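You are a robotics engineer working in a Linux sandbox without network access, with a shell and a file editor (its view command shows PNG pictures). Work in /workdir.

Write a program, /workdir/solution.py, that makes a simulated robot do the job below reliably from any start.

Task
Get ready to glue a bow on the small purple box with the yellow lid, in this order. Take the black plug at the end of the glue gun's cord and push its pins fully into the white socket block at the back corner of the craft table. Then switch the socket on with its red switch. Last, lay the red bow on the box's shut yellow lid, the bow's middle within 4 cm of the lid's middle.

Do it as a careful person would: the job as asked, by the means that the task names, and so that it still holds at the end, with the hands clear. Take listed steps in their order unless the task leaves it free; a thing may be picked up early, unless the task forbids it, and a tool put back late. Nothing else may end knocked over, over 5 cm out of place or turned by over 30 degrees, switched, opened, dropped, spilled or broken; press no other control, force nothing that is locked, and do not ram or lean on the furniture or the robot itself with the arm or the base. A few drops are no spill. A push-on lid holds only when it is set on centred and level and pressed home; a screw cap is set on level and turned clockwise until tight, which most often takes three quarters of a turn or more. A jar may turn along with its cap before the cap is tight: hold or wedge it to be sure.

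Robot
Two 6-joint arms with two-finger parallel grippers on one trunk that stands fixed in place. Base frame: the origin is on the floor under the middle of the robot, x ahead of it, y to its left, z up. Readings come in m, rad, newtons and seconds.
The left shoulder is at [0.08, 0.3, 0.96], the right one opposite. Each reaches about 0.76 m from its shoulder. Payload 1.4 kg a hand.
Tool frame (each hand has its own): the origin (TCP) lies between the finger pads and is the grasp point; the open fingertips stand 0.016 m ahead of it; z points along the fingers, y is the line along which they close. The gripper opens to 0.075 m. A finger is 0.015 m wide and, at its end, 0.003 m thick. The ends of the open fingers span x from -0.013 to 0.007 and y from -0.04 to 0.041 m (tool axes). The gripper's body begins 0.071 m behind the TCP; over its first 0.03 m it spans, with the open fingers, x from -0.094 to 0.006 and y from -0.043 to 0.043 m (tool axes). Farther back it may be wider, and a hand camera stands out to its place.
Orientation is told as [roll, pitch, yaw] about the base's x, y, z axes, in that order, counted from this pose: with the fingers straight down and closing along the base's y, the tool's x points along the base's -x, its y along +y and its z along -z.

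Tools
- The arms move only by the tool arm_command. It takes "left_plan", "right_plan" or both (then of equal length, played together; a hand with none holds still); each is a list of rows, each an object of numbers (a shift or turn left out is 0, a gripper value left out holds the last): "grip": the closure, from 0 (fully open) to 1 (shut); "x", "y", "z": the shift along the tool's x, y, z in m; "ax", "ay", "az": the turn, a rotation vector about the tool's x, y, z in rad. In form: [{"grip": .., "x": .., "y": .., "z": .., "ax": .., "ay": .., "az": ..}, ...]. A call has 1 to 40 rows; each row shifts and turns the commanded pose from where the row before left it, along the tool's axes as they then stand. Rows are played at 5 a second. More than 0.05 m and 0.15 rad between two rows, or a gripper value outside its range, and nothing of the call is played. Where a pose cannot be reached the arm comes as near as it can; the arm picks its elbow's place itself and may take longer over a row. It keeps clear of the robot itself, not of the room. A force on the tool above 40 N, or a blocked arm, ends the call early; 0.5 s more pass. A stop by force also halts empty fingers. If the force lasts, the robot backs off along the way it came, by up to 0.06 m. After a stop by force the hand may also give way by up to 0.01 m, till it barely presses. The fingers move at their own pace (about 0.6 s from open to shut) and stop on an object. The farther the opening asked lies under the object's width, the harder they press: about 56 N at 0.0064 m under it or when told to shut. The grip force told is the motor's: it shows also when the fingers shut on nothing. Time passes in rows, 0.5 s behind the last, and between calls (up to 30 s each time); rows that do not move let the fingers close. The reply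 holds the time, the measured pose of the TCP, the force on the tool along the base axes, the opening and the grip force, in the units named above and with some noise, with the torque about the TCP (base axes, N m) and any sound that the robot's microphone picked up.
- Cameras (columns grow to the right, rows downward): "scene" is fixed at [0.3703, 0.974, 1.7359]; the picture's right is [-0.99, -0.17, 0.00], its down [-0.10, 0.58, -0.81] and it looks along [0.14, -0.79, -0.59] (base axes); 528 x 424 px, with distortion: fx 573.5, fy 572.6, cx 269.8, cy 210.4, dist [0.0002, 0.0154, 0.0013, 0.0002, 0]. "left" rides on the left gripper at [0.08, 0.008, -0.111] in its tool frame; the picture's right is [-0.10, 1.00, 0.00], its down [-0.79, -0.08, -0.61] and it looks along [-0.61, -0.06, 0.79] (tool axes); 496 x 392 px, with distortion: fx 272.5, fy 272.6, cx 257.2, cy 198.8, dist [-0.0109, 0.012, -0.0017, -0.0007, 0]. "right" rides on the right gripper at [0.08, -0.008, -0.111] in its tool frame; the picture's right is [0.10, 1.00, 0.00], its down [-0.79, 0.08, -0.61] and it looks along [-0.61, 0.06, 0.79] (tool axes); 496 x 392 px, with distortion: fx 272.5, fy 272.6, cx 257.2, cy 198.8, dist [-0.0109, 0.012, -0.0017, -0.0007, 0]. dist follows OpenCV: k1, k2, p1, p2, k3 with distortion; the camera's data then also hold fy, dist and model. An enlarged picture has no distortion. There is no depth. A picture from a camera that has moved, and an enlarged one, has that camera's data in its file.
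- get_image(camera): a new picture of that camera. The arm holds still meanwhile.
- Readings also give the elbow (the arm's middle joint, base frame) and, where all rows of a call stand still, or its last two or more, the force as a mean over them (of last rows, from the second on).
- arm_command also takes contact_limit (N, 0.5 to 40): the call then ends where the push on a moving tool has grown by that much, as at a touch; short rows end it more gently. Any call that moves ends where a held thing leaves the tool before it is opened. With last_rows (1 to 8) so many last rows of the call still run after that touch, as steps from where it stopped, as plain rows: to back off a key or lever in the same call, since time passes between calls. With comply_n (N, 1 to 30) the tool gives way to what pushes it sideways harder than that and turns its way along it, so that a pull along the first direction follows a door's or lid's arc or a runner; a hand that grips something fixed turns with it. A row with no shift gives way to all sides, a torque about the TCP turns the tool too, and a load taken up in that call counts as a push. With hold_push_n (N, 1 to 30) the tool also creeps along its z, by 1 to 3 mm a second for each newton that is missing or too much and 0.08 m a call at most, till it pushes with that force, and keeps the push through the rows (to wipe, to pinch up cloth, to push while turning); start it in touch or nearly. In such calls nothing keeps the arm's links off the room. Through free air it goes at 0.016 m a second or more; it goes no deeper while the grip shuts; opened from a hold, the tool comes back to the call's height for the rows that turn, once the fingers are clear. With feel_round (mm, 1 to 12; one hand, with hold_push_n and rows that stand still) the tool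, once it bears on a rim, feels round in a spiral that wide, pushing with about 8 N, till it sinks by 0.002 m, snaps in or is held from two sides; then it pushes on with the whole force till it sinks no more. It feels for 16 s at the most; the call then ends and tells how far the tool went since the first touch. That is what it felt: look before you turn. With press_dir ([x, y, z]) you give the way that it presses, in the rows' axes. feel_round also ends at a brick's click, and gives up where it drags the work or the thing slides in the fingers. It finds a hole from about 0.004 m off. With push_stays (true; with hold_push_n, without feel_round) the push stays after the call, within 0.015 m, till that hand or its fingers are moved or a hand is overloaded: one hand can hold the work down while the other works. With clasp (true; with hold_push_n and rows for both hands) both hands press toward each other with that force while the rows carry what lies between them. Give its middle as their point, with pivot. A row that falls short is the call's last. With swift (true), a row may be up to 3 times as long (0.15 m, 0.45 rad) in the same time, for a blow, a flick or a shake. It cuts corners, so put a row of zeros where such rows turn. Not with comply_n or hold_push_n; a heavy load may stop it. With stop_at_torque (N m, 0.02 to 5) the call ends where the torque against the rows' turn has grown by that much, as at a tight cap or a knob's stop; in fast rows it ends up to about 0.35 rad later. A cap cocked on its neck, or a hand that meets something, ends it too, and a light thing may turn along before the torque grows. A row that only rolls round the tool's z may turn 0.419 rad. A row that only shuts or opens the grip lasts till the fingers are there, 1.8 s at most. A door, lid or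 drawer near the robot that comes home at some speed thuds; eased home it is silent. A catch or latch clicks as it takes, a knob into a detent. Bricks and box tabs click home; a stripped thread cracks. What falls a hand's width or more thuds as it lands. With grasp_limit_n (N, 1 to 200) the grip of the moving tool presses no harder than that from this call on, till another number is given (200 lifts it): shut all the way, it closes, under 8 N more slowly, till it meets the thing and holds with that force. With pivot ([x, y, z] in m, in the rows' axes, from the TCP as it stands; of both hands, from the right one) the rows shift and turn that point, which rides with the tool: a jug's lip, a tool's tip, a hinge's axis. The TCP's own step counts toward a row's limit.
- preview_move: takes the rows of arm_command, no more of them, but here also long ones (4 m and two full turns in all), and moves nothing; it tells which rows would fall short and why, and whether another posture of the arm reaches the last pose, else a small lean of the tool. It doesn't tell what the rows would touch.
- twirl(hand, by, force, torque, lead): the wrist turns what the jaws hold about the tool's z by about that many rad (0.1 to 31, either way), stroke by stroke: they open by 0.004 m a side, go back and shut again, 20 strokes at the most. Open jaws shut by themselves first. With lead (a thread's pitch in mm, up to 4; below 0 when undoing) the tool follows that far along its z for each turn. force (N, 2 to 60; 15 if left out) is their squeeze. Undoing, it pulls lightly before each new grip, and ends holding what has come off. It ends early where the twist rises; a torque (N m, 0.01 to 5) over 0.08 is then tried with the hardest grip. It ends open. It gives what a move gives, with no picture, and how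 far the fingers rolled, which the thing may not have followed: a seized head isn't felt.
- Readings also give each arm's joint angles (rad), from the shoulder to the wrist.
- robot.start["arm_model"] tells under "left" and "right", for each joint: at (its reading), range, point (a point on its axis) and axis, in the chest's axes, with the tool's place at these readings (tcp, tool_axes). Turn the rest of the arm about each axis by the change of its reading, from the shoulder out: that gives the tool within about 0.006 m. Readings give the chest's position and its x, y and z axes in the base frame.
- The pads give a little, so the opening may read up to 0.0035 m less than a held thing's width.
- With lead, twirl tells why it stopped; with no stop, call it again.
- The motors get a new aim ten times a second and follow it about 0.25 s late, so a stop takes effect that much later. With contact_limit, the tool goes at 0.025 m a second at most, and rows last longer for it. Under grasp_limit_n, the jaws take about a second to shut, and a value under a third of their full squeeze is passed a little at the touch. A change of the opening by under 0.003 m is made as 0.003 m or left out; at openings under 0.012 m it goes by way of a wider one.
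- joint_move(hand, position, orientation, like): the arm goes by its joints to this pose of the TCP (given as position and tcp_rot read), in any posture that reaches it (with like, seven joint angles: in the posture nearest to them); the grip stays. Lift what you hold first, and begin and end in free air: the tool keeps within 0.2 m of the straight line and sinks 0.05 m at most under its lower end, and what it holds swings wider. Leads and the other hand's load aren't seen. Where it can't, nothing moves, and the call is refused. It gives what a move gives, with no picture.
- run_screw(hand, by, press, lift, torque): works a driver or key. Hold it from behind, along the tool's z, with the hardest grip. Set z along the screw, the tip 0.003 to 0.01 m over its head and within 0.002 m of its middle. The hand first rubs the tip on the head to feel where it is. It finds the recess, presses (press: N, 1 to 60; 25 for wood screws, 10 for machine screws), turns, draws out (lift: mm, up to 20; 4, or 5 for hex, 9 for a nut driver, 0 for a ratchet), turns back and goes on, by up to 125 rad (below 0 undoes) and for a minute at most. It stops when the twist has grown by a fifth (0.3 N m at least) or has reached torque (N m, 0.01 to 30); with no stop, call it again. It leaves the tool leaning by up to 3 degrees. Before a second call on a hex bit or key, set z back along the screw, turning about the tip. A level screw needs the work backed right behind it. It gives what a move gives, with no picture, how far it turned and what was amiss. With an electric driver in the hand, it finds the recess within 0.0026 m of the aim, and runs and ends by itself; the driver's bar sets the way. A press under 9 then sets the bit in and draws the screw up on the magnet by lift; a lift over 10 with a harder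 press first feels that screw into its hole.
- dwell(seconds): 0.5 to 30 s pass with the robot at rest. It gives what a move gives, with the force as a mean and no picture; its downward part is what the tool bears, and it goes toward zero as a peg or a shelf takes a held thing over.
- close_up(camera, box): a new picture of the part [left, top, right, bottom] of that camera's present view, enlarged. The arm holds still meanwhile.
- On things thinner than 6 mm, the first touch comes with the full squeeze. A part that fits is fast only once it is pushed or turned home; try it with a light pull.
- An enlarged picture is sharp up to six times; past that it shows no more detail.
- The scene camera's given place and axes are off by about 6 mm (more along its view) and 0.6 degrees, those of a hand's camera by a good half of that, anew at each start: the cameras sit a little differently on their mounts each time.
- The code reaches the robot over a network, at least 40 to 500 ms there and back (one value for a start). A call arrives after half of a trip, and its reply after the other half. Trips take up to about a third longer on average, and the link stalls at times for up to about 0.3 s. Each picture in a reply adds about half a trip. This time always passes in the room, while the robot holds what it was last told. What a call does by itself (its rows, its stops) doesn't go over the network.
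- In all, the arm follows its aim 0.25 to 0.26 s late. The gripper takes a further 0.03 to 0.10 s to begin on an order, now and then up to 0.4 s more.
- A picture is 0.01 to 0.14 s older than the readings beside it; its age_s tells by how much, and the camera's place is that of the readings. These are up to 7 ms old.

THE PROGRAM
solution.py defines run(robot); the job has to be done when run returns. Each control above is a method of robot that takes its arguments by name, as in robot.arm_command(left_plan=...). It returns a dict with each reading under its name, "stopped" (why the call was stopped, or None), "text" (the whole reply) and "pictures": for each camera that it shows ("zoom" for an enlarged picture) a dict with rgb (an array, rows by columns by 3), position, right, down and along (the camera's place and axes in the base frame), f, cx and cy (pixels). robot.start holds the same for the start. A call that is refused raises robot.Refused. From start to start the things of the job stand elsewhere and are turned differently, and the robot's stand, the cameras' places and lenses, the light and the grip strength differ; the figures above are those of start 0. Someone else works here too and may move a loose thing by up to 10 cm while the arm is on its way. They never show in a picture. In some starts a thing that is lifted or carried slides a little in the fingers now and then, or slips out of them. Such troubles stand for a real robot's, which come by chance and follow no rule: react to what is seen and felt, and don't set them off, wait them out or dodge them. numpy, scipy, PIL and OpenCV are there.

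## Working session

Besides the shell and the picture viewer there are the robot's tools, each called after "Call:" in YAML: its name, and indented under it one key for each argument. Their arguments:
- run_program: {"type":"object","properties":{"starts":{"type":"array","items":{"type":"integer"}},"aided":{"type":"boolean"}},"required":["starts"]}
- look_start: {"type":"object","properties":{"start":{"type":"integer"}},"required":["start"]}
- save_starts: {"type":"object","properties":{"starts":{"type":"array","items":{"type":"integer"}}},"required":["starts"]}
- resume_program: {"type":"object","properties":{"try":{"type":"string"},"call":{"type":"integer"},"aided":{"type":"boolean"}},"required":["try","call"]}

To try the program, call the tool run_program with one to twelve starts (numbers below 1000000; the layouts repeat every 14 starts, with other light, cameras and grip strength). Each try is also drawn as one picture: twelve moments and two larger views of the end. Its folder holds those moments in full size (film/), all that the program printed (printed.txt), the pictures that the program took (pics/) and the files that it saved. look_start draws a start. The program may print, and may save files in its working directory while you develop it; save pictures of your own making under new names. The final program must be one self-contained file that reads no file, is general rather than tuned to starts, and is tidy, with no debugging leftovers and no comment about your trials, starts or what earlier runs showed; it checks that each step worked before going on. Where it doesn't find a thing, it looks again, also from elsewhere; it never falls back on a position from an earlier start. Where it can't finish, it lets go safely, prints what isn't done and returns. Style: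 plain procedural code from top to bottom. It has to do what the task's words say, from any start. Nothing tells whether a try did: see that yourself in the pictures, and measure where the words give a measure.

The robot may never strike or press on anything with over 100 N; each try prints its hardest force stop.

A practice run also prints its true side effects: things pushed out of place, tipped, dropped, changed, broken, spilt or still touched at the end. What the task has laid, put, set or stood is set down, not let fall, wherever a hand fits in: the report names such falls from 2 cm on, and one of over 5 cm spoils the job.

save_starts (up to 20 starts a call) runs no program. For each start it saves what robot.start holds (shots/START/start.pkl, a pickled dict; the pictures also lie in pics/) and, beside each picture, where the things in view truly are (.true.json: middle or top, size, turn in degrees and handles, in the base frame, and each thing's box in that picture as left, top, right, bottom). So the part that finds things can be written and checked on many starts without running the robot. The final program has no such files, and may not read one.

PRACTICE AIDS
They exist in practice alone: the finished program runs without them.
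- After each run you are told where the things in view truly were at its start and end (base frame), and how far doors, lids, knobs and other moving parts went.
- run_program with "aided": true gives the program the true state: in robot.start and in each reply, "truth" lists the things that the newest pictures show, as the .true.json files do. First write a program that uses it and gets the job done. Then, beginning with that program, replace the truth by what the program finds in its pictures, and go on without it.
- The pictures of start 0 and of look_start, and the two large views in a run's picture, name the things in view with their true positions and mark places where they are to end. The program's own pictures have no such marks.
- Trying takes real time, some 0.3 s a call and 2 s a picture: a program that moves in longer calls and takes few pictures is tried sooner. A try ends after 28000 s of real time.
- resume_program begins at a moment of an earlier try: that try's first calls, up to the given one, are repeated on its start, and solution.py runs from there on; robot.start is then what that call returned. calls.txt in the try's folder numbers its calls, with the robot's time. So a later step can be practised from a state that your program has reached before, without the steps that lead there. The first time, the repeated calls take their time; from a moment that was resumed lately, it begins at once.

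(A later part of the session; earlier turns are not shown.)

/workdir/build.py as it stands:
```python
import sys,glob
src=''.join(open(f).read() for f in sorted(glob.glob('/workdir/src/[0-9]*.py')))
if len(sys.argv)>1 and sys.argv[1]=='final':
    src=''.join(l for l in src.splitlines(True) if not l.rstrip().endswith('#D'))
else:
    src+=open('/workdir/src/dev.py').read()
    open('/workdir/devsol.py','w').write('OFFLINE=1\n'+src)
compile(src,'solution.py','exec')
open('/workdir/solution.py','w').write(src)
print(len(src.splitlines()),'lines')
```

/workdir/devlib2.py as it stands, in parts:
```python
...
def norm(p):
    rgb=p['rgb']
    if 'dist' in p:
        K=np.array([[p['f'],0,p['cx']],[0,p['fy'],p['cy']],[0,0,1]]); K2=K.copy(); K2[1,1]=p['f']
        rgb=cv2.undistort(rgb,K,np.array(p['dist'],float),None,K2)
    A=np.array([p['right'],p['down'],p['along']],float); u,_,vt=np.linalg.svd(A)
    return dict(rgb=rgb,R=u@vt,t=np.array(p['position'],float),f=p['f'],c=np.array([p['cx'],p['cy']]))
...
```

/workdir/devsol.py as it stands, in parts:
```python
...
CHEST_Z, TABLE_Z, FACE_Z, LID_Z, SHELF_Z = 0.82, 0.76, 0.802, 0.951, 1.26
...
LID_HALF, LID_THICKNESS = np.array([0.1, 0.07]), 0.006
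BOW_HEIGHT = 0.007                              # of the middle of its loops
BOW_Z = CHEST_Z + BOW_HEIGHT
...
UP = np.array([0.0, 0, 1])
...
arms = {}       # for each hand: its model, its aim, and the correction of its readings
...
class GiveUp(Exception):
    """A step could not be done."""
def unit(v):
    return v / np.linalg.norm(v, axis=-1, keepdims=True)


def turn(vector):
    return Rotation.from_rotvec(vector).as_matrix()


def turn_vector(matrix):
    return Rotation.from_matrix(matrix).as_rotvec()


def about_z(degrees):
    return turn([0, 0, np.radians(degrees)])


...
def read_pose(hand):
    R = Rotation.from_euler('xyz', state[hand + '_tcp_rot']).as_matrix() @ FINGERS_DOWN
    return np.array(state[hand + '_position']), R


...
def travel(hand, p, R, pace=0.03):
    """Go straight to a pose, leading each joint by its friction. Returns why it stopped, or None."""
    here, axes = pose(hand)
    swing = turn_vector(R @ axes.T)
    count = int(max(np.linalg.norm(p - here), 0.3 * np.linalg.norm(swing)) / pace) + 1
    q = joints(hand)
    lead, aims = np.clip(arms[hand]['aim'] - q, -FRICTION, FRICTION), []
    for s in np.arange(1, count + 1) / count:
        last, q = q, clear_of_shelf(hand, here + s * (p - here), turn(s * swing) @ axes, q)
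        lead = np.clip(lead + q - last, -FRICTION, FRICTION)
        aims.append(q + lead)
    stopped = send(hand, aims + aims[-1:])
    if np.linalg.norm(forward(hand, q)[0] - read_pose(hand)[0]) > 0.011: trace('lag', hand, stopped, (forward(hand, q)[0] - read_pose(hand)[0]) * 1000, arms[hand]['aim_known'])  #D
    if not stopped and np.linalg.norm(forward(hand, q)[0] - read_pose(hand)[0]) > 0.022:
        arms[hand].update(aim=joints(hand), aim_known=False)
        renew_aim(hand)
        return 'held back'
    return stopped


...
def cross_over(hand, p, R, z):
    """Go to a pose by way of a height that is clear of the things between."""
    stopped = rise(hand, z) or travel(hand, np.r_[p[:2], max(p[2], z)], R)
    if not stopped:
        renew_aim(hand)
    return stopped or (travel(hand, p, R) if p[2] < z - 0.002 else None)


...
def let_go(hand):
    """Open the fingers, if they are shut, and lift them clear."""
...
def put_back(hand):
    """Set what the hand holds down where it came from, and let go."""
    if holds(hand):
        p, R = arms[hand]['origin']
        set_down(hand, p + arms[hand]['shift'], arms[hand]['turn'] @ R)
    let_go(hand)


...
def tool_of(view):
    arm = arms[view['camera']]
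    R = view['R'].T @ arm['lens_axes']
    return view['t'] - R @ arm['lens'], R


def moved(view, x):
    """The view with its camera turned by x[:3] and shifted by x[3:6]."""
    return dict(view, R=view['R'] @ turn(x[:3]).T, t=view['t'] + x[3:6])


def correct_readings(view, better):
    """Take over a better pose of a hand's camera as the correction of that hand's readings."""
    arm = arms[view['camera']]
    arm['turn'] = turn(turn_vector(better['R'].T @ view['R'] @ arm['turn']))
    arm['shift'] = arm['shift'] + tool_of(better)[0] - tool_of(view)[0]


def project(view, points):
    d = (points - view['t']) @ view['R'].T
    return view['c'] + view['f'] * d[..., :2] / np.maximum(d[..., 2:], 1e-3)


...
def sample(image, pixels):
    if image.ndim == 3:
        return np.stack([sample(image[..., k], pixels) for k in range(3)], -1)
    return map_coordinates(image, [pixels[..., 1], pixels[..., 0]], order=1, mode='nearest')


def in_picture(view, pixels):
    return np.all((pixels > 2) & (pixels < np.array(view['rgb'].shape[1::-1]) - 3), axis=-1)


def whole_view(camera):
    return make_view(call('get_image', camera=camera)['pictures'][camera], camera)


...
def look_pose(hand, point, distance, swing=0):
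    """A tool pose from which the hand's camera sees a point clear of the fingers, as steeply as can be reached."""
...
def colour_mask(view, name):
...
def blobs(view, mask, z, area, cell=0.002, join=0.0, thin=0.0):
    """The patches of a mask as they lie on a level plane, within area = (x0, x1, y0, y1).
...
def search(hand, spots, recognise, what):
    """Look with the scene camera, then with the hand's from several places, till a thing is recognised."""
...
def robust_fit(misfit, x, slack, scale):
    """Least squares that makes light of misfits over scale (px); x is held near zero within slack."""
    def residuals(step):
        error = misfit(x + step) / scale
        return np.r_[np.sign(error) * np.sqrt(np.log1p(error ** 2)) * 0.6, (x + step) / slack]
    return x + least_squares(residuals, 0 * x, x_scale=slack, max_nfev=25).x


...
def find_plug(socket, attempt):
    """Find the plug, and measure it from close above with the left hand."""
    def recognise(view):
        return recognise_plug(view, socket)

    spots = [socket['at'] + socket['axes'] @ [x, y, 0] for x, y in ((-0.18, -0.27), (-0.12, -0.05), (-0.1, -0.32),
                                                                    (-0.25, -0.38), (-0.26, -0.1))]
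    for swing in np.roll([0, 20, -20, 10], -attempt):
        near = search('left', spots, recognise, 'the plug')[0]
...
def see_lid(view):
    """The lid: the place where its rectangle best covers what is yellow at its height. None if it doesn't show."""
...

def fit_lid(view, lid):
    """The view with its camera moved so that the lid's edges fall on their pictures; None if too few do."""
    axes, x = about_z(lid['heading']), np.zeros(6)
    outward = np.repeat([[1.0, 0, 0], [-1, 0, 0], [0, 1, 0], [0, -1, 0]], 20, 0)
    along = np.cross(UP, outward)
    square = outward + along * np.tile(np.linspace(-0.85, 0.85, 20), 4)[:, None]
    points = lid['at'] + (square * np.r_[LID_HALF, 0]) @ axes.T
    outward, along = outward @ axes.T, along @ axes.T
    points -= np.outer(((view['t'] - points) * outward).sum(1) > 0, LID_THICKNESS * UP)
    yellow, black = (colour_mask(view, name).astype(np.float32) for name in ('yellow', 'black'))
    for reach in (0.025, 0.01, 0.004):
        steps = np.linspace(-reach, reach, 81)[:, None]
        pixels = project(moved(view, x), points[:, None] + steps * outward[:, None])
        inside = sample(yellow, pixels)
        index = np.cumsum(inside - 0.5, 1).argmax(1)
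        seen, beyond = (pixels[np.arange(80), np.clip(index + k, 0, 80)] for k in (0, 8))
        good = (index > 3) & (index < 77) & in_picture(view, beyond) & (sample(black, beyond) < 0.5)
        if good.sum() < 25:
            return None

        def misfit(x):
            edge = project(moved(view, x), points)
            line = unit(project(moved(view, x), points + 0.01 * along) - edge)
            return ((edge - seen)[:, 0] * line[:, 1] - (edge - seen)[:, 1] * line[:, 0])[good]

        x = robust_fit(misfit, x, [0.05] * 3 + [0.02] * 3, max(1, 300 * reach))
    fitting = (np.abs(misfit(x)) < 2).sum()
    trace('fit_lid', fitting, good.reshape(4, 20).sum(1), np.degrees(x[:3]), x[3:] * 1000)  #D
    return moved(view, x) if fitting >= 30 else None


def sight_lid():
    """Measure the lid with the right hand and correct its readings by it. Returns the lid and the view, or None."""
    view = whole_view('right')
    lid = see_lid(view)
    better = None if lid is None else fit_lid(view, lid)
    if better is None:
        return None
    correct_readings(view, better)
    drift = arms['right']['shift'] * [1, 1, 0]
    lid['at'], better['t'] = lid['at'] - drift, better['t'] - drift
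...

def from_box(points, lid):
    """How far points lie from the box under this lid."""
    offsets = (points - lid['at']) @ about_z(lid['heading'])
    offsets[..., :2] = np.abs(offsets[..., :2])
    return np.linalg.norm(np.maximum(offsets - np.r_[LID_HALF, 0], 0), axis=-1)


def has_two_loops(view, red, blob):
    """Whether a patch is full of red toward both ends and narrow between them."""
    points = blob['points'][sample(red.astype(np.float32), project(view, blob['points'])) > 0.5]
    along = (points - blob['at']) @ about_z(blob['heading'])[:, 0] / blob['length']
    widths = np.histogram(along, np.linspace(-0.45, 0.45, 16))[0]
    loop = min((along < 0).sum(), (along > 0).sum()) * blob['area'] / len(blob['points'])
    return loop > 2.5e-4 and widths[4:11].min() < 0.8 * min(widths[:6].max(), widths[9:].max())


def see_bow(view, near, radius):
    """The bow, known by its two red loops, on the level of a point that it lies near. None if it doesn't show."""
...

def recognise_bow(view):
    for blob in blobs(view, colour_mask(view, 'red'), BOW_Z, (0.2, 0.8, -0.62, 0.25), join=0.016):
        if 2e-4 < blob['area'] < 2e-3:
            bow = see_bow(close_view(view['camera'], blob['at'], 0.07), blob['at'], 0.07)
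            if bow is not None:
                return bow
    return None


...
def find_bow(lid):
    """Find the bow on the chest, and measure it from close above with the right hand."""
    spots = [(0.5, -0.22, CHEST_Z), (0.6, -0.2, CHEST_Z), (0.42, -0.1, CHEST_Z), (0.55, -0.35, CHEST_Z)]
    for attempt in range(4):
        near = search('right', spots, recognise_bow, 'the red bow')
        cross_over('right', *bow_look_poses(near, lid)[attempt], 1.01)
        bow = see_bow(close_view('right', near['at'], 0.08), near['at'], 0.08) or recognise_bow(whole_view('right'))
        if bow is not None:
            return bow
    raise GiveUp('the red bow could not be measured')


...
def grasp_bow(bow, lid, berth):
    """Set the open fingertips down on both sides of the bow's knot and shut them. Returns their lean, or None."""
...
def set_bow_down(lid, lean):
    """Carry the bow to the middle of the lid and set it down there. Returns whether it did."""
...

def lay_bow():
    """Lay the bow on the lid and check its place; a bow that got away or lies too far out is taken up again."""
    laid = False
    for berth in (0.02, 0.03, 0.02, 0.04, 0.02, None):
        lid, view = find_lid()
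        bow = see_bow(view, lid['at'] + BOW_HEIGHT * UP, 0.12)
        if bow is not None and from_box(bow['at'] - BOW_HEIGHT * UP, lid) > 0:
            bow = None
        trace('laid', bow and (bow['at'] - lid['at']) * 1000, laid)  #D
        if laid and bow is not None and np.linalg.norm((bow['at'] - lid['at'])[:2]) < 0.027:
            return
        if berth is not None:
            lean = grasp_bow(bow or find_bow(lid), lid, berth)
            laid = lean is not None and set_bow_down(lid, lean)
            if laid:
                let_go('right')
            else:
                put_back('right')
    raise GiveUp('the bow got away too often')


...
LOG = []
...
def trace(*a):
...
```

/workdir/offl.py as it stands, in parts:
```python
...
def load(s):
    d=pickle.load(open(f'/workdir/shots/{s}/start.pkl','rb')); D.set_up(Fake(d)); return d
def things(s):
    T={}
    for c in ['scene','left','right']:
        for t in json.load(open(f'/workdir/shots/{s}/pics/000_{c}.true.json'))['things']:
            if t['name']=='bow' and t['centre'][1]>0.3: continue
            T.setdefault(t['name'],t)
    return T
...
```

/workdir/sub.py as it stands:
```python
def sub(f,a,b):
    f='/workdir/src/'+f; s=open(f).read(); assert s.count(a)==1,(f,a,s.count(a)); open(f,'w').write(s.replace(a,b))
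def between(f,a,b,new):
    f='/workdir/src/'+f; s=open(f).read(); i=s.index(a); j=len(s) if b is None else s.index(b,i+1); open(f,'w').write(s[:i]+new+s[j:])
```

View /workdir/pics/a.png

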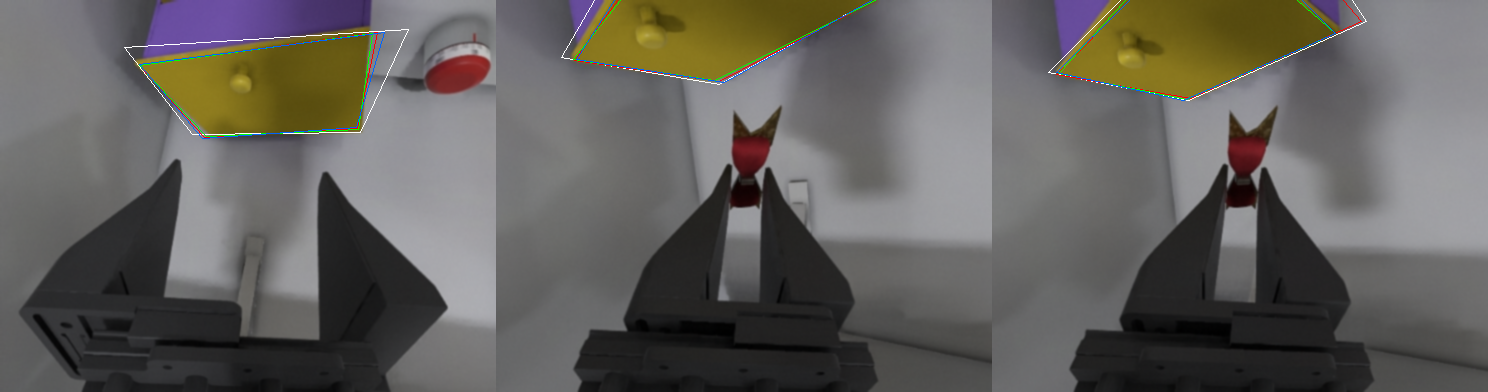

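```bash
cd /workdir; cp -r src /tmp/src_before_lid; cat > /tmp/e3.py <<'EOF'
from sub import *
s=open('src/70_bow.py').read()
a,b=s.index('def fit_lid('),s.index('def from_box(')
s=s[:a]+'''def fit_lid(view, lid):
    """Shift and turn the lid, and tilt and raise the camera, till the lid's edges fall on their pictures.

    Returns the lid and the view, or None if too few edges do.
    """
    def placed(x):
        return (dict(at=lid['at'] + x[3:] * [1, 1, 0], heading=lid['heading'] + np.degrees(x[2])),
                moved(view, x * [1, 1, 0, 0, 0, 1]))

    def pixels_of(x, points):
        trial, trial_view = placed(x)
        return project(trial_view, trial['at'] + points @ about_z(trial['heading']).T)

    outward = np.repeat([[1.0, 0, 0], [-1, 0, 0], [0, 1, 0], [0, -1, 0]], 20, 0)
    along = np.cross(UP, outward)
    points = (outward + along * np.tile(np.linspace(-0.85, 0.85, 20), 4)[:, None]) * np.r_[LID_HALF, 0]
    eye = (view['t'] - lid['at']) @ about_z(lid['heading'])
    points -= np.outer(((eye - points) * outward).sum(1) > 0, LID_THICKNESS * UP)
    yellow, black = (colour_mask(view, name).astype(np.float32) for name in ('yellow', 'black'))
    x = np.zeros(6)
    for reach in (0.04, 0.025, 0.015, 0.008, 0.004):
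        pixels = pixels_of(x, points[:, None] + np.linspace(-reach, reach, 81)[:, None] * outward[:, None])
        index = np.cumsum(sample(yellow, pixels) - 0.5, 1).argmax(1)
        seen, beyond = (pixels[np.arange(80), np.clip(index + k, 0, 80)] for k in (0, 8))
        good = (index > 3) & (index < 77) & in_picture(view, beyond) & (sample(black, beyond) < 0.5)
        if good.sum() < 25:
            return None

        def misfit(x):
            edge = pixels_of(x, points)
            line = unit(pixels_of(x, points + 0.01 * along) - edge)
            return ((edge - seen)[:, 0] * line[:, 1] - (edge - seen)[:, 1] * line[:, 0])[good]

        x = robust_fit(misfit, x, [0.05, 0.05, 0.3, 0.05, 0.05, 0.015], max(1, 300 * reach))
    fitting = (np.abs(misfit(x)) < 2).sum()
    trace('fit_lid', fitting, good.reshape(4, 20).sum(1), np.degrees(x[:3]), x[3:] * 1000)  #D
    return placed(x) if fitting >= 30 else None


def sight_lid():
    """Measure the lid with the right hand and correct its readings by it. Returns the lid and the view, or None."""
    view = whole_view('right')
    lid = see_lid(view)
    fitted = None if lid is None else fit_lid(view, lid)
    if fitted is not None:
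        lid, better = fitted
        correct_readings(view, better)
        drift = arms['right']['shift'] * [1, 1, 0]
        lid['at'], better['t'] = lid['at'] - drift, better['t'] - drift
        arms['right']['shift'] -= drift
        trace('lid', lid, np.degrees(turn_vector(arms['right']['turn'])), arms['right']['shift'] * 1000)  #D
    return fitted


def find_lid(attempt=0):
    spots = [(0.48, -0.42, LID_Z), (0.5, -0.28, LID_Z), (0.38, -0.46, LID_Z)]
    for distance, swing in np.roll([(0.3, 0), (0.33, -15), (0.28, 15)], -attempt, 0):
        near = search('right', spots, see_lid, 'the box')['at']
        cross_over('right', *look_pose('right', near, distance, swing), 1.03)
        sighted = sight_lid()
        if sighted is not None:
            return sighted
    raise GiveUp('the lid could not be measured')


'''+s[b:]
open('src/70_bow.py','w').write(s)
sub('70_bow.py','widths[4:11].min() < 0.8 *','widths[4:11].min() < 0.65 *')
sub('70_bow.py','''def recognise_bow(view):
    for blob in blobs(view, colour_mask(view, 'red'), BOW_Z, (0.2, 0.8, -0.62, 0.25), join=0.016):
        if 2e-4 < blob['area'] < 2e-3:
''','''def recognise_bow(view, lid):
    """The bow on the chest; what is red in front of the box does not lie there."""
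    for blob in blobs(view, colour_mask(view, 'red'), BOW_Z, (0.2, 0.8, -0.52, 0.25), join=0.016):
        if 2e-4 < blob['area'] < 2e-3 and from_box(np.linspace(blob['at'], view['t'], 200), lid, 0.025).min() > 0:
''')
sub('70_bow.py','''    spots = [(0.5, -0.22, CHEST_Z), (0.6, -0.2, CHEST_Z), (0.42, -0.1, CHEST_Z), (0.55, -0.35, CHEST_Z)]
    for attempt in range(4):
        near = search('right', spots, recognise_bow, 'the red bow')''','''    def recognise(view):
        return recognise_bow(view, lid)

    spots = [(0.5, -0.22, CHEST_Z), (0.6, -0.2, CHEST_Z), (0.42, -0.1, CHEST_Z), (0.55, -0.35, CHEST_Z)]
    for attempt in range(4):
        near = search('right', spots, recognise, 'the red bow')''')
sub('70_bow.py',"or recognise_bow(whole_view('right'))","or recognise(whole_view('right'))")
sub('70_bow.py','''def from_box(points, lid):
    """How far points lie from the box under this lid."""
    offsets = (points - lid['at']) @ about_z(lid['heading'])
    offsets[..., :2] = np.abs(offsets[..., :2])
    return np.linalg.norm(np.maximum(offsets - np.r_[LID_HALF, 0], 0), axis=-1)
''','''def from_box(points, lid):
    """How far points lie from the box under this lid; negative inside it."""
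    offsets = (points - lid['at']) @ about_z(lid['heading'])
    offsets[..., :2] = np.abs(offsets[..., :2]) - LID_HALF
    return np.linalg.norm(np.maximum(offsets, 0), axis=-1) + np.minimum(offsets.max(-1), 0)
''')
sub('70_bow.py',"lid, 0.025).min() > 0:","lid).min() > -0.025:")
a=open('src/70_bow.py').read(); i=a.index('def lay_bow():')
open('src/70_bow.py','w').write(a[:i]+'''def look_at_lid(looks):
    """The lid, and the bow if one of so many looks shows it on the lid (else None)."""
    for attempt in range(looks):
        lid, view = find_lid(attempt)
        bow = see_bow(view, lid['at'] + BOW_HEIGHT * UP, 0.12)
        if bow is not None and from_box(bow['at'], lid) < BOW_HEIGHT + 0.001:
            return lid, bow
    return lid, None


def lay_bow():
    """Lay the bow on the lid and check its place; a bow that got away or lies too far out is taken up again."""
    laid = False
    for berth in (0.02, 0.03, 0.02, 0.04, 0.02, None):
        lid, bow = look_at_lid(3 if laid else 1)
        trace('laid', bow and (bow['at'] - lid['at']) * 1000, laid)  #D
        if laid and bow is not None and np.linalg.norm((bow['at'] - lid['at'])[:2]) < 0.027:
            return
        if berth is not None:
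            lean = grasp_bow(bow or find_bow(lid), lid, berth)
            laid = lean is not None and set_bow_down(lid, lean)
            if laid:
                let_go('right')
            else:
                put_back('right')
    raise GiveUp('the bow got away too often')


''')
sub('10_arms.py',"read_pose(hand)[0]) > 0.022:","read_pose(hand)[0]) > 0.025:")
EOF
PYTHONPATH=.:$PYTHONPATH python3 /tmp/e3.py; python3 build.py
cat > /tmp/a9.py <<'EOF'
import pickle, numpy as np, glob, offl
import devsol as D
from devsol import *
D.VERBOSE=False
rows=[]
for f in sorted(glob.glob('runs/03[34]_*/probes.pkl')+glob.glob('runs/024_*/probes.pkl')):
    s=int(f.split('start')[1].split('/')[0]); T=offl.things(s%14); true=np.array(T['keepsake box lid']['centre'][:2]); yaw=T['keepsake box']['yaw']
    for p in pickle.load(open(f,'rb')):
        if p['fn']!='fit_lid' or (s==221 and p['n']>90): continue
        arms.update(p['arms']); view=dict(p['view'],rgb=p['view']['rgb'].astype(np.float32))
        # undo the old yaw correction
        tool=tool_of(view)[0]; U=turn([0,0,-turn_vector(arms['right']['turn'])[2]])
        view=dict(view,t=tool+U@(view['t']-tool),R=view['R']@U.T)
        lid=see_lid(view); r=fit_lid(view,lid); n=int(D.LOG[-1].split()[2]) if 'fit_lid' in D.LOG[-1] else 0
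        if r is None: print(s,p['n'],'none',n); continue
        lid,b=r; at=lid['at']-(tool_of(b)[0]-tool)
        e=(at[:2]-true)*1000; h=(lid['heading']-yaw+90)%180-90; rows.append((*e,h,n))
        if np.linalg.norm(e)>16 or abs(h)>5 or n<38: print(s,p['n'],np.round(e),round(h,1),D.LOG[-1][3:])
rows=np.array(rows); print(len(rows),np.median(np.abs(rows),0))
EOF
PYTHONPATH=.:$PYTHONPATH python3 /tmp/a9.py
```

```text
1505 lines
120 [ 3.069   3.2821  1.5852 69.5   ]
```

```bash
cd /workdir; cat > /tmp/e4.py <<'EOF'
from sub import *
sub('70_bow.py','''def recognise_bow(view, lid):
    """The bow on the chest; what is red in front of the box does not lie there."""
''','''def recognise_bow(view):
''')
sub('70_bow.py'," and from_box(np.linspace(blob['at'], view['t'], 200), lid).min() > -0.025:",":")
sub('70_bow.py','''    def recognise(view):
        return recognise_bow(view, lid)

''','')
sub('70_bow.py',"search('right', spots, recognise, 'the red bow')","search('right', spots, recognise_bow, 'the red bow')")
sub('70_bow.py',"or recognise(whole_view('right'))","or recognise_bow(whole_view('right'))")
sub('70_bow.py','''this lid; negative inside it."""''','''this lid."""''')
sub('70_bow.py'," + np.minimum(offsets.max(-1), 0)","")
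EOF
PYTHONPATH=.:$PYTHONPATH python3 /tmp/e4.py; python3 build.py
```

```text
1501 lines
```

Call:
run_program:
  starts: [234,237,238,239,241,245,263,248]

```text
start 234: the program ran to its end; ended at 167 s after 149 calls; force stops 1, the hardest at 40 N; side effects: none; picture: runs/035_start234/film.png
truly, at the start (base frame, m): glue gun plug middle [0.523, 0.078, 0.841], turned -108.0 degrees; table socket middle [0.58, 0.4, 0.791], turned -90.0 degrees; socket switch middle [0.58, 0.332, 0.803], turned to -11.0 degrees (shut -11.0, open 11.0); bow middle [0.53, -0.151, 0.825], turned -10.0 degrees; keepsake box middle [0.589, -0.394, 0.882], turned -75.0 degrees; ink pad middle [0.315, -0.15, 0.827], turned -93.0 degrees; glue gun cord middle [0.245, 0.378, 0.781]; keepsake box drawer middle [0.572, -0.398, 0.842], slid to 0.0 (shut 0.0, open 0.095); keepsake box lid middle [0.585, -0.395, 0.948], turned to -0.0 degrees (shut 0.0, open 110.0); hot glue stick middle [0.44, 0.52, 0.867], slid to 0.0 (shut 0.0, open 0.049); stick-on gem middle [0.445, -0.08, 0.825], turned -90.0 degrees; dial middle [0.62, -0.18, 0.868], turned to 0.0 degrees (shut 0.0, open 355.0); top craft chest drawer middle [0.402, -0.13, 0.697], slid to 0.0 (shut 0.0, open 0.353); backing card middle [0.445, -0.057, 0.82], turned -90.0 degrees; kitchen timer middle [0.62, -0.18, 0.837], turned -90.0 degrees; bead jar lid middle [0.62, 0.17, 0.909], turned -90.0 degrees
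truly, at the end (base frame, m): glue gun plug middle [0.58, 0.4, 0.805], turned -90.0 degrees; table socket middle [0.58, 0.4, 0.791], turned -90.0 degrees; socket switch middle [0.58, 0.332, 0.803], turned to 11.0 degrees (shut -11.0, open 11.0); bow middle [0.586, -0.391, 0.956], turned -29.0 degrees; keepsake box middle [0.58, -0.389, 0.882], turned -74.0 degrees; keepsake box lid middle [0.576, -0.39, 0.948], turned to -0.0 degrees (shut 0.0, open 110.0); hot glue stick middle [0.44, 0.52, 0.867], slid to 0.0 (shut 0.0, open 0.049); ink pad middle [0.315, -0.15, 0.827], turned -93.0 degrees; keepsake box drawer middle [0.562, -0.394, 0.842], slid to 0.0003 (shut 0.0, open 0.095); glue gun cord middle [0.246, 0.458, 0.767]; glue gun middle [0.44, 0.604, 0.815], turned 90.0 degrees; bead jar lid middle [0.62, 0.17, 0.909], turned -90.0 degrees; rubber stamp middle [0.32, -0.05, 0.851], turned -82.0 degrees; paint bottle middle [0.569, 0.194, 1.336], turned -84.0 degrees; stick-on gem middle [0.445, -0.08, 0.825], turned -90.0 degrees; dial middle [0.62, -0.18, 0.868], turned to 0.0 degrees (shut 0.0, open 355.0)
truly, parts that move: socket switch turns from -11 (shut) to 11 (open) degrees: -11 at the start, -11 to 11 on the way, 11 at the end; keepsake box drawer slides from 0 (shut) to 95 (open) mm: 0 at the start, 0 to 0.4 on the way, 0.3 at the end; keepsake box lid turns from 0 (shut) to 110 (open) degrees: -0 at the start, -0 to -0 on the way, -0 at the end; hot glue stick slides from 0 (shut) to 49 (open) mm: 0 at the start, 0 to 0 on the way, 0 at the end; dial turns from 0 (shut) to 355 (open) degrees: 0 at the start, 0 to 0 on the way, 0 at the end; top craft chest drawer slides from 0 (shut) to 353 (open) mm: 0 at the start, 0 to 0 on the way, 0 at the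 end; small spray bottle trigger turns from 0 (shut) to 20 (open) degrees: -0 at the start, -0 to -0 on the way, -0 at the end
All done.

start 237: the program ran to its end; ended at 215 s after 136 calls; force stops 1, the hardest at 40 N; side effects: none; picture: runs/035_start237/film.png
truly, at the start (base frame, m): glue gun plug middle [0.462, 0.134, 0.841], turned -22.0 degrees; table socket middle [0.58, 0.4, 0.791], turned -90.0 degrees; socket switch middle [0.58, 0.332, 0.803], turned to -11.0 degrees (shut -11.0, open 11.0); bow middle [0.484, -0.186, 0.825], turned -20.0 degrees; keepsake box middle [0.592, -0.417, 0.882], turned -24.0 degrees; ink pad middle [0.315, -0.15, 0.827], turned -93.0 degrees; glue gun cord middle [0.211, 0.361, 0.782]; hot glue stick middle [0.44, 0.52, 0.867], slid to 0.0 (shut 0.0, open 0.049); keepsake box lid middle [0.59, -0.421, 0.948], turned to -0.0 degrees (shut 0.0, open 110.0); stick-on gem middle [0.445, -0.08, 0.825], turned -90.0 degrees; dial middle [0.62, -0.18, 0.868], turned to 0.0 degrees (shut 0.0, open 355.0); top craft chest drawer middle [0.402, -0.13, 0.697], slid to 0.0 (shut 0.0, open 0.353); kitchen timer middle [0.62, -0.18, 0.837], turned -90.0 degrees; backing card middle [0.445, -0.057, 0.82], turned -90.0 degrees; bead jar lid middle [0.62, 0.17, 0.909], turned -90.0 degrees; bead jar middle [0.62, 0.17, 0.866], turned -90.0 degrees
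truly, at the end (base frame, m): glue gun plug middle [0.58, 0.4, 0.805], turned -90.0 degrees; table socket middle [0.58, 0.4, 0.791], turned -90.0 degrees; socket switch middle [0.58, 0.332, 0.803], turned to 11.0 degrees (shut -11.0, open 11.0); bow middle [0.598, -0.426, 0.956], turned -16.0 degrees; keepsake box middle [0.59, -0.416, 0.882], turned -24.0 degrees; hot glue stick middle [0.44, 0.52, 0.867], slid to 0.0 (shut 0.0, open 0.049); keepsake box lid middle [0.589, -0.42, 0.948], turned to -0.0 degrees (shut 0.0, open 110.0); ink pad middle [0.315, -0.15, 0.827], turned -93.0 degrees; glue gun cord middle [0.254, 0.473, 0.766]; keepsake box drawer middle [0.583, -0.433, 0.842], slid to 0.0 (shut 0.0, open 0.095); glue gun middle [0.44, 0.604, 0.815], turned 90.0 degrees; bead jar lid middle [0.62, 0.17, 0.909], turned -90.0 degrees; paint bottle middle [0.569, 0.194, 1.336], turned -84.0 degrees; rubber stamp middle [0.32, -0.05, 0.851], turned -82.0 degrees; stick-on gem middle [0.445, -0.08, 0.825], turned -90.0 degrees; dial middle [0.62, -0.18, 0.868], turned to 0.0 degrees (shut 0.0, open 355.0)
truly, parts that move: socket switch turns from -11 (shut) to 11 (open) degrees: -11 at the start, -11 to 11 on the way, 11 at the end; hot glue stick slides from 0 (shut) to 49 (open) mm: 0 at the start, 0 to 0 on the way, 0 at the end; keepsake box lid turns from 0 (shut) to 110 (open) degrees: -0 at the start, -0 to -0 on the way, -0 at the end; dial turns from 0 (shut) to 355 (open) degrees: 0 at the start, 0 to 0 on the way, 0 at the end; top craft chest drawer slides from 0 (shut) to 353 (open) mm: 0 at the start, 0 to 0 on the way, 0 at the end; small spray bottle trigger turns from 0 (shut) to 20 (open) degrees: -0 at the start, -0 to -0 on the way, -0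 at the end; keepsake box drawer slides from 0 (shut) to 95 (open) mm: 0 at the start, 0 to 0 on the way, 0 at the end
All done.

start 238: the program ran to its end; ended at 163 s after 141 calls; force stops 0; side effects: none; picture: runs/035_start238/film.png
truly, at the start (base frame, m): glue gun plug middle [0.576, 0.032, 0.841], turned -101.0 degrees; table socket middle [0.68, 0.35, 0.791], turned -90.0 degrees; socket switch middle [0.68, 0.282, 0.803], turned to -11.0 degrees (shut -11.0, open 11.0); bow middle [0.523, -0.25, 0.825], turned 162.0 degrees; keepsake box middle [0.516, -0.433, 0.882], turned 171.0 degrees; glue gun cord middle [0.324, 0.332, 0.78]; ink pad middle [0.415, -0.2, 0.827], turned -93.0 degrees; hot glue stick middle [0.54, 0.47, 0.867], slid to 0.0 (shut 0.0, open 0.049); rubber stamp middle [0.42, -0.1, 0.851], turned -82.0 degrees; keepsake box drawer middle [0.519, -0.415, 0.842], slid to 0.0 (shut 0.0, open 0.095); keepsake box lid middle [0.517, -0.429, 0.948], turned to -0.0 degrees (shut 0.0, open 110.0); glue gun middle [0.54, 0.554, 0.815], turned 90.0 degrees; top craft chest drawer middle [0.502, -0.18, 0.697], slid to 0.0 (shut 0.0, open 0.353); glue gun trigger middle [0.54, 0.547, 0.807], turned to -0.0 degrees (shut 0.0, open 24.0); stick-on gem middle [0.545, -0.13, 0.825], turned -90.0 degrees; backing card middle [0.545, -0.107, 0.82], turned -90.0 degrees
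truly, at the end (base frame, m): glue gun plug middle [0.68, 0.35, 0.805], turned -90.0 degrees; table socket middle [0.68, 0.35, 0.791], turned -90.0 degrees; socket switch middle [0.68, 0.282, 0.803], turned to 11.0 degrees (shut -11.0, open 11.0); bow middle [0.512, -0.431, 0.956], turned 162.0 degrees; keepsake box middle [0.516, -0.435, 0.882], turned 171.0 degrees; keepsake box lid middle [0.517, -0.431, 0.948], turned to -0.0 degrees (shut 0.0, open 110.0); keepsake box drawer middle [0.519, -0.417, 0.842], slid to 0.0 (shut 0.0, open 0.095); ink pad middle [0.415, -0.2, 0.827], turned -93.0 degrees; glue gun cord middle [0.349, 0.414, 0.767]; hot glue stick middle [0.54, 0.47, 0.867], slid to 0.0 (shut 0.0, open 0.049); rubber stamp middle [0.42, -0.1, 0.851], turned -82.0 degrees; glue gun middle [0.54, 0.554, 0.815], turned 90.0 degrees; glue gun trigger middle [0.54, 0.547, 0.807], turned to -0.0 degrees (shut 0.0, open 24.0); stick-on gem middle [0.545, -0.13, 0.825], turned -90.0 degrees; backing card middle [0.545, -0.107, 0.82], turned -90.0 degrees; stick-on gem middle [0.545, -0.085, 0.825], turned -90.0 degrees
truly, parts that move: socket switch turns from -11 (shut) to 11 (open) degrees: -11 at the start, -11 to 11 on the way, 11 at the end; hot glue stick slides from 0 (shut) to 49 (open) mm: 0 at the start, 0 to 0 on the way, 0 at the end; keepsake box drawer slides from 0 (shut) to 95 (open) mm: 0 at the start, 0 to 0 on the way, 0 at the end; keepsake box lid turns from 0 (shut) to 110 (open) degrees: -0 at the start, -0 to -0 on the way, -0 at the end; top craft chest drawer slides from 0 (shut) to 353 (open) mm: 0 at the start, 0 to 0 on the way, 0 at the end; glue gun trigger turns from 0 (shut) to 24 (open) degrees: -0 at the start, -0 to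 -0 on the way, -0 at the end; small spray bottle trigger turns from 0 (shut) to 20 (open) degrees: -0 at the start, -0 to -0 on the way, -0 at the end; dial turns from 0 (shut) to 355 (open) degrees: 0 at the start, 0 to 0 on the way, 0 at the end
All done.

start 239: the program ran to its end; ended at 225 s after 156 calls; force stops 0; side effects: none; picture: runs/035_start239/film.png
truly, at the start (base frame, m): glue gun plug middle [0.454, 0.136, 0.841], turned -95.0 degrees; table socket middle [0.68, 0.35, 0.791], turned -90.0 degrees; socket switch middle [0.68, 0.282, 0.803], turned to -11.0 degrees (shut -11.0, open 11.0); bow middle [0.556, -0.231, 0.825], turned -18.0 degrees; keepsake box middle [0.54, -0.414, 0.882], turned -71.0 degrees; ink pad middle [0.415, -0.2, 0.827], turned -93.0 degrees; glue gun cord middle [0.274, 0.381, 0.774]; hot glue stick middle [0.54, 0.47, 0.867], slid to 0.0 (shut 0.0, open 0.049); rubber stamp middle [0.42, -0.1, 0.851], turned -82.0 degrees; keepsake box drawer middle [0.523, -0.42, 0.842], slid to 0.0 (shut 0.0, open 0.095); keepsake box lid middle [0.536, -0.415, 0.948], turned to -0.0 degrees (shut 0.0, open 110.0); glue gun middle [0.54, 0.554, 0.815], turned 90.0 degrees; glue gun trigger middle [0.54, 0.547, 0.807], turned to -0.0 degrees (shut 0.0, open 24.0); top craft chest drawer middle [0.502, -0.18, 0.697], slid to 0.0 (shut 0.0, open 0.353); stick-on gem middle [0.545, -0.13, 0.825], turned -90.0 degrees; backing card middle [0.545, -0.107, 0.82], turned -90.0 degrees
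truly, at the end (base frame, m): glue gun plug middle [0.68, 0.35, 0.805], turned -90.0 degrees; table socket middle [0.68, 0.35, 0.791], turned -90.0 degrees; socket switch middle [0.68, 0.282, 0.803], turned to 11.0 degrees (shut -11.0, open 11.0); bow middle [0.471, -0.39, 0.956], turned -23.0 degrees; keepsake box middle [0.478, -0.391, 0.882], turned -69.0 degrees; keepsake box lid middle [0.474, -0.392, 0.948], turned to -0.0 degrees (shut 0.0, open 110.0); keepsake box drawer middle [0.461, -0.397, 0.842], slid to 0.0 (shut 0.0, open 0.095); ink pad middle [0.415, -0.2, 0.827], turned -93.0 degrees; glue gun cord middle [0.365, 0.425, 0.768]; hot glue stick middle [0.54, 0.47, 0.867], slid to 0.0 (shut 0.0, open 0.049); rubber stamp middle [0.42, -0.1, 0.851], turned -82.0 degrees; glue gun middle [0.54, 0.554, 0.815], turned 90.0 degrees; glue gun trigger middle [0.54, 0.547, 0.807], turned to -0.0 degrees (shut 0.0, open 24.0); stick-on gem middle [0.545, -0.13, 0.825], turned -90.0 degrees; backing card middle [0.545, -0.107, 0.82], turned -90.0 degrees; stick-on gem middle [0.545, -0.085, 0.825], turned -90.0 degrees
truly, parts that move: socket switch turns from -11 (shut) to 11 (open) degrees: -11 at the start, -11 to 11 on the way, 11 at the end; hot glue stick slides from 0 (shut) to 49 (open) mm: 0 at the start, 0 to 0 on the way, 0 at the end; keepsake box drawer slides from 0 (shut) to 95 (open) mm: 0 at the start, 0 to 0 on the way, 0 at the end; keepsake box lid turns from 0 (shut) to 110 (open) degrees: -0 at the start, -0 to -0 on the way, -0 at the end; glue gun trigger turns from 0 (shut) to 24 (open) degrees: -0 at the start, -0 to -0 on the way, -0 at the end; top craft chest drawer slides from 0 (shut) to 353 (open) mm: 0 at the start, 0 to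 0 on the way, 0 at the end; small spray bottle trigger turns from 0 (shut) to 20 (open) degrees: -0 at the start, -0 to -0 on the way, -0 at the end; dial turns from 0 (shut) to 355 (open) degrees: 0 at the start, 0 to 0 on the way, 0 at the end
All done.

start 241: the program ran to its end; ended at 234 s after 142 calls; force stops 0; side effects: none; picture: runs/035_start241/film.png
truly, at the start (base frame, m): glue gun plug middle [0.435, 0.149, 0.841], turned -28.0 degrees; table socket middle [0.63, 0.35, 0.791], turned -90.0 degrees; socket switch middle [0.63, 0.282, 0.803], turned to -11.0 degrees (shut -11.0, open 11.0); bow middle [0.426, -0.208, 0.825], turned 95.0 degrees; keepsake box middle [0.38, -0.451, 0.882], turned 125.0 degrees; ink pad middle [0.365, -0.2, 0.827], turned -93.0 degrees; stick-on gem middle [0.495, -0.13, 0.825], turned -90.0 degrees; keepsake box drawer middle [0.395, -0.441, 0.842], slid to 0.0 (shut 0.0, open 0.095); dial middle [0.67, -0.23, 0.868], turned to 0.0 degrees (shut 0.0, open 355.0); kitchen timer middle [0.67, -0.23, 0.837], turned -90.0 degrees; backing card middle [0.495, -0.107, 0.82], turned -90.0 degrees; hot glue stick middle [0.49, 0.47, 0.867], slid to 0.0 (shut 0.0, open 0.049); keepsake box lid middle [0.383, -0.449, 0.948], turned to -0.0 degrees (shut 0.0, open 110.0); glue gun cord middle [0.227, 0.362, 0.778]; top craft chest drawer middle [0.452, -0.18, 0.697], slid to 0.0 (shut 0.0, open 0.353); stick-on gem middle [0.495, -0.085, 0.825], turned -90.0 degrees
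truly, at the end (base frame, m): glue gun plug middle [0.63, 0.35, 0.805], turned -90.0 degrees; table socket middle [0.63, 0.35, 0.791], turned -90.0 degrees; socket switch middle [0.63, 0.282, 0.803], turned to 11.0 degrees (shut -11.0, open 11.0); bow middle [0.385, -0.459, 0.956], turned -28.0 degrees; keepsake box middle [0.38, -0.451, 0.882], turned 125.0 degrees; keepsake box lid middle [0.383, -0.449, 0.948], turned to -0.0 degrees (shut 0.0, open 110.0); keepsake box drawer middle [0.395, -0.441, 0.842], slid to 0.0 (shut 0.0, open 0.095); hot glue stick middle [0.49, 0.47, 0.867], slid to 0.0 (shut 0.0, open 0.049); ink pad middle [0.365, -0.2, 0.827], turned -93.0 degrees; glue gun cord middle [0.311, 0.436, 0.768]; glue gun middle [0.49, 0.554, 0.815], turned 90.0 degrees; rubber stamp middle [0.37, -0.1, 0.851], turned -82.0 degrees; glue gun trigger middle [0.49, 0.547, 0.807], turned to -0.0 degrees (shut 0.0, open 24.0); stick-on gem middle [0.495, -0.13, 0.825], turned -90.0 degrees; backing card middle [0.495, -0.107, 0.82], turned -90.0 degrees; stick-on gem middle [0.495, -0.085, 0.825], turned -90.0 degrees
truly, parts that move: socket switch turns from -11 (shut) to 11 (open) degrees: -11 at the start, -11 to 11 on the way, 11 at the end; keepsake box drawer slides from 0 (shut) to 95 (open) mm: 0 at the start, 0 to 0 on the way, 0 at the end; dial turns from 0 (shut) to 355 (open) degrees: 0 at the start, 0 to 0 on the way, 0 at the end; hot glue stick slides from 0 (shut) to 49 (open) mm: 0 at the start, 0 to 0 on the way, 0 at the end; keepsake box lid turns from 0 (shut) to 110 (open) degrees: -0 at the start, -0 to -0 on the way, -0 at the end; top craft chest drawer slides from 0 (shut) to 353 (open) mm: 0 at the start, 0 to 0 on the way,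 0 at the end; glue gun trigger turns from 0 (shut) to 24 (open) degrees: -0 at the start, -0 to -0 on the way, -0 at the end; small spray bottle trigger turns from 0 (shut) to 20 (open) degrees: -0 at the start, -0 to -0 on the way, -0 at the end
All done.

start 245: the program ran to its end; ended at 172 s after 135 calls; force stops 0; side effects: none; picture: runs/035_start245/film.png
truly, at the start (base frame, m): glue gun plug middle [0.535, 0.14, 0.841], turned 154.0 degrees; table socket middle [0.68, 0.4, 0.791], turned -90.0 degrees; socket switch middle [0.68, 0.332, 0.803], turned to -11.0 degrees (shut -11.0, open 11.0); bow middle [0.426, -0.27, 0.825], turned -45.0 degrees; keepsake box middle [0.624, -0.43, 0.882], turned -82.0 degrees; ink pad middle [0.415, -0.15, 0.827], turned -93.0 degrees; glue gun cord middle [0.335, 0.409, 0.775]; keepsake box drawer middle [0.606, -0.433, 0.842], slid to 0.0 (shut 0.0, open 0.095); keepsake box lid middle [0.62, -0.431, 0.948], turned to -0.0 degrees (shut 0.0, open 110.0); hot glue stick middle [0.54, 0.52, 0.867], slid to 0.0 (shut 0.0, open 0.049); stick-on gem middle [0.545, -0.08, 0.825], turned -90.0 degrees; top craft chest drawer middle [0.502, -0.13, 0.697], slid to 0.0 (shut 0.0, open 0.353); backing card middle [0.545, -0.057, 0.82], turned -90.0 degrees; stick-on gem middle [0.545, -0.035, 0.825], turned -90.0 degrees; glue gun middle [0.54, 0.604, 0.815], turned 90.0 degrees; dial middle [0.72, -0.18, 0.868], turned to 0.0 degrees (shut 0.0, open 355.0)
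truly, at the end (base frame, m): glue gun plug middle [0.68, 0.4, 0.805], turned 90.0 degrees; table socket middle [0.68, 0.4, 0.791], turned -90.0 degrees; socket switch middle [0.68, 0.332, 0.803], turned to 11.0 degrees (shut -11.0, open 11.0); bow middle [0.616, -0.431, 0.956], turned -37.0 degrees; keepsake box middle [0.624, -0.43, 0.882], turned -82.0 degrees; keepsake box lid middle [0.62, -0.43, 0.948], turned to -0.0 degrees (shut 0.0, open 110.0); ink pad middle [0.415, -0.15, 0.827], turned -93.0 degrees; hot glue stick middle [0.54, 0.52, 0.867], slid to 0.0 (shut 0.0, open 0.049); glue gun cord middle [0.448, 0.471, 0.766]; keepsake box drawer middle [0.606, -0.432, 0.842], slid to 0.0 (shut 0.0, open 0.095); rubber stamp middle [0.42, -0.05, 0.851], turned -82.0 degrees; glue gun middle [0.54, 0.604, 0.815], turned 90.0 degrees; stick-on gem middle [0.545, -0.08, 0.825], turned -90.0 degrees; backing card middle [0.545, -0.057, 0.82], turned -90.0 degrees
truly, parts that move: socket switch turns from -11 (shut) to 11 (open) degrees: -11 at the start, -11 to 11 on the way, 11 at the end; keepsake box drawer slides from 0 (shut) to 95 (open) mm: 0 at the start, 0 to 0 on the way, 0 at the end; keepsake box lid turns from 0 (shut) to 110 (open) degrees: -0 at the start, -0 to -0 on the way, -0 at the end; hot glue stick slides from 0 (shut) to 49 (open) mm: 0 at the start, 0 to 0 on the way, 0 at the end; top craft chest drawer slides from 0 (shut) to 353 (open) mm: 0 at the start, 0 to 0 on the way, 0 at the end; dial turns from 0 (shut) to 355 (open) degrees: 0 at the start, 0 to 0 on the way, 0 at the end; small spray bottle trigger turns from 0 (shut) to 20 (open) degrees: -0 at the start, -0 to -0 on the way, -0 at the end
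All done.

start 263: the program ran to its end; ended at 204 s after 131 calls; force stops 0; side effects: none; picture: runs/035_start263/film.png
truly, at the start (base frame, m): glue gun plug middle [0.537, 0.111, 0.841], turned 43.0 degrees; table socket middle [0.63, 0.35, 0.791], turned -90.0 degrees; socket switch middle [0.63, 0.282, 0.803], turned to -11.0 degrees (shut -11.0, open 11.0); bow middle [0.537, -0.234, 0.825], turned -78.0 degrees; keepsake box middle [0.501, -0.416, 0.882], turned 112.0 degrees; ink pad middle [0.365, -0.2, 0.827], turned -93.0 degrees; rubber stamp middle [0.37, -0.1, 0.851], turned -82.0 degrees; glue gun cord middle [0.314, 0.202, 0.788]; backing card middle [0.495, -0.107, 0.82], turned -90.0 degrees; stick-on gem middle [0.495, -0.085, 0.825], turned -90.0 degrees; hot glue stick middle [0.49, 0.47, 0.867], slid to 0.0 (shut 0.0, open 0.049); top craft chest drawer middle [0.452, -0.18, 0.697], slid to 0.0 (shut 0.0, open 0.353); keepsake box lid middle [0.505, -0.415, 0.948], turned to -0.0 degrees (shut 0.0, open 110.0); glue gun middle [0.49, 0.554, 0.815], turned 90.0 degrees; sponge middle [0.62, -0.12, 0.836]; glue gun trigger middle [0.49, 0.547, 0.807], turned to -0.0 degrees (shut 0.0, open 24.0)
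truly, at the end (base frame, m): glue gun plug middle [0.63, 0.35, 0.805], turned 90.0 degrees; table socket middle [0.63, 0.35, 0.791], turned -90.0 degrees; socket switch middle [0.63, 0.282, 0.803], turned to 11.0 degrees (shut -11.0, open 11.0); bow middle [0.502, -0.421, 0.956], turned -23.0 degrees; keepsake box middle [0.501, -0.416, 0.882], turned 112.0 degrees; keepsake box lid middle [0.505, -0.415, 0.948], turned to -0.0 degrees (shut 0.0, open 110.0); hot glue stick middle [0.49, 0.47, 0.867], slid to 0.0 (shut 0.0, open 0.049); ink pad middle [0.365, -0.2, 0.827], turned -93.0 degrees; glue gun cord middle [0.395, 0.289, 0.796]; keepsake box drawer middle [0.518, -0.409, 0.842], slid to 0.0 (shut 0.0, open 0.095); rubber stamp middle [0.37, -0.1, 0.851], turned -82.0 degrees; glue gun middle [0.49, 0.554, 0.815], turned 90.0 degrees; glue gun trigger middle [0.49, 0.547, 0.807], turned to -0.0 degrees (shut 0.0, open 24.0); stick-on gem middle [0.495, -0.13, 0.825], turned -90.0 degrees; backing card middle [0.495, -0.107, 0.82], turned -90.0 degrees; stick-on gem middle [0.495, -0.085, 0.825], turned -90.0 degrees
truly, parts that move: socket switch turns from -11 (shut) to 11 (open) degrees: -11 at the start, -11 to 11 on the way, 11 at the end; hot glue stick slides from 0 (shut) to 49 (open) mm: 0 at the start, 0 to 0 on the way, 0 at the end; top craft chest drawer slides from 0 (shut) to 353 (open) mm: 0 at the start, 0 to 0 on the way, 0 at the end; keepsake box lid turns from 0 (shut) to 110 (open) degrees: -0 at the start, -0 to -0 on the way, -0 at the end; glue gun trigger turns from 0 (shut) to 24 (open) degrees: -0 at the start, -0 to -0 on the way, -0 at the end; dial turns from 0 (shut) to 355 (open) degrees: 0 at the start, 0 to 0 on the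 way, 0 at the end; keepsake box drawer slides from 0 (shut) to 95 (open) mm: 0 at the start, 0 to 0 on the way, 0 at the end
All done.

start 248: the program ran to its end; ended at 177 s after 146 calls; force stops 0; side effects: none; picture: runs/035_start248/film.png
truly, at the start (base frame, m): glue gun plug middle [0.523, 0.078, 0.841], turned -108.0 degrees; table socket middle [0.58, 0.4, 0.791], turned -90.0 degrees; socket switch middle [0.58, 0.332, 0.803], turned to -11.0 degrees (shut -11.0, open 11.0); bow middle [0.53, -0.151, 0.825], turned -10.0 degrees; keepsake box middle [0.589, -0.394, 0.882], turned -74.0 degrees; ink pad middle [0.315, -0.15, 0.827], turned -93.0 degrees; glue gun cord middle [0.245, 0.378, 0.781]; keepsake box drawer middle [0.572, -0.398, 0.842], slid to 0.0 (shut 0.0, open 0.095); keepsake box lid middle [0.586, -0.395, 0.948], turned to -0.0 degrees (shut 0.0, open 110.0); stick-on gem middle [0.445, -0.08, 0.825], turned -90.0 degrees; dial middle [0.62, -0.18, 0.868], turned to 0.0 degrees (shut 0.0, open 355.0); top craft chest drawer middle [0.402, -0.13, 0.697], slid to 0.0 (shut 0.0, open 0.353); backing card middle [0.445, -0.057, 0.82], turned -90.0 degrees; kitchen timer middle [0.62, -0.18, 0.837], turned -90.0 degrees; bead jar lid middle [0.62, 0.17, 0.909], turned -90.0 degrees; bead jar middle [0.62, 0.17, 0.866], turned -90.0 degrees
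truly, at the end (base frame, m): glue gun plug middle [0.58, 0.4, 0.805], turned -90.0 degrees; table socket middle [0.58, 0.4, 0.791], turned -90.0 degrees; socket switch middle [0.58, 0.332, 0.803], turned to 11.0 degrees (shut -11.0, open 11.0); bow middle [0.592, -0.396, 0.956], turned -32.0 degrees; keepsake box middle [0.586, -0.389, 0.882], turned -74.0 degrees; keepsake box lid middle [0.582, -0.39, 0.948], turned to -0.0 degrees (shut 0.0, open 110.0); ink pad middle [0.315, -0.15, 0.827], turned -93.0 degrees; keepsake box drawer middle [0.569, -0.394, 0.842], slid to 0.0001 (shut 0.0, open 0.095); glue gun cord middle [0.246, 0.457, 0.767]; glue gun middle [0.44, 0.604, 0.815], turned 90.0 degrees; bead jar lid middle [0.62, 0.17, 0.909], turned -90.0 degrees; rubber stamp middle [0.32, -0.05, 0.851], turned -82.0 degrees; paint bottle middle [0.569, 0.194, 1.336], turned -84.0 degrees; stick-on gem middle [0.445, -0.08, 0.825], turned -90.0 degrees; dial middle [0.62, -0.18, 0.868], turned to 0.0 degrees (shut 0.0, open 355.0); bead jar middle [0.62, 0.17, 0.866], turned -90.0 degrees
truly, parts that move: socket switch turns from -11 (shut) to 11 (open) degrees: -11 at the start, -11 to 11 on the way, 11 at the end; keepsake box drawer slides from 0 (shut) to 95 (open) mm: 0 at the start, 0 to 0.1 on the way, 0.1 at the end; keepsake box lid turns from 0 (shut) to 110 (open) degrees: -0 at the start, -0 to -0 on the way, -0 at the end; dial turns from 0 (shut) to 355 (open) degrees: 0 at the start, 0 to 0 on the way, 0 at the end; top craft chest drawer slides from 0 (shut) to 353 (open) mm: 0 at the start, 0 to 0 on the way, 0 at the end; small spray bottle trigger turns from 0 (shut) to 20 (open) degrees: -0 at the start, -0 to -0 on the way, -0 at the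 end
All done.
```

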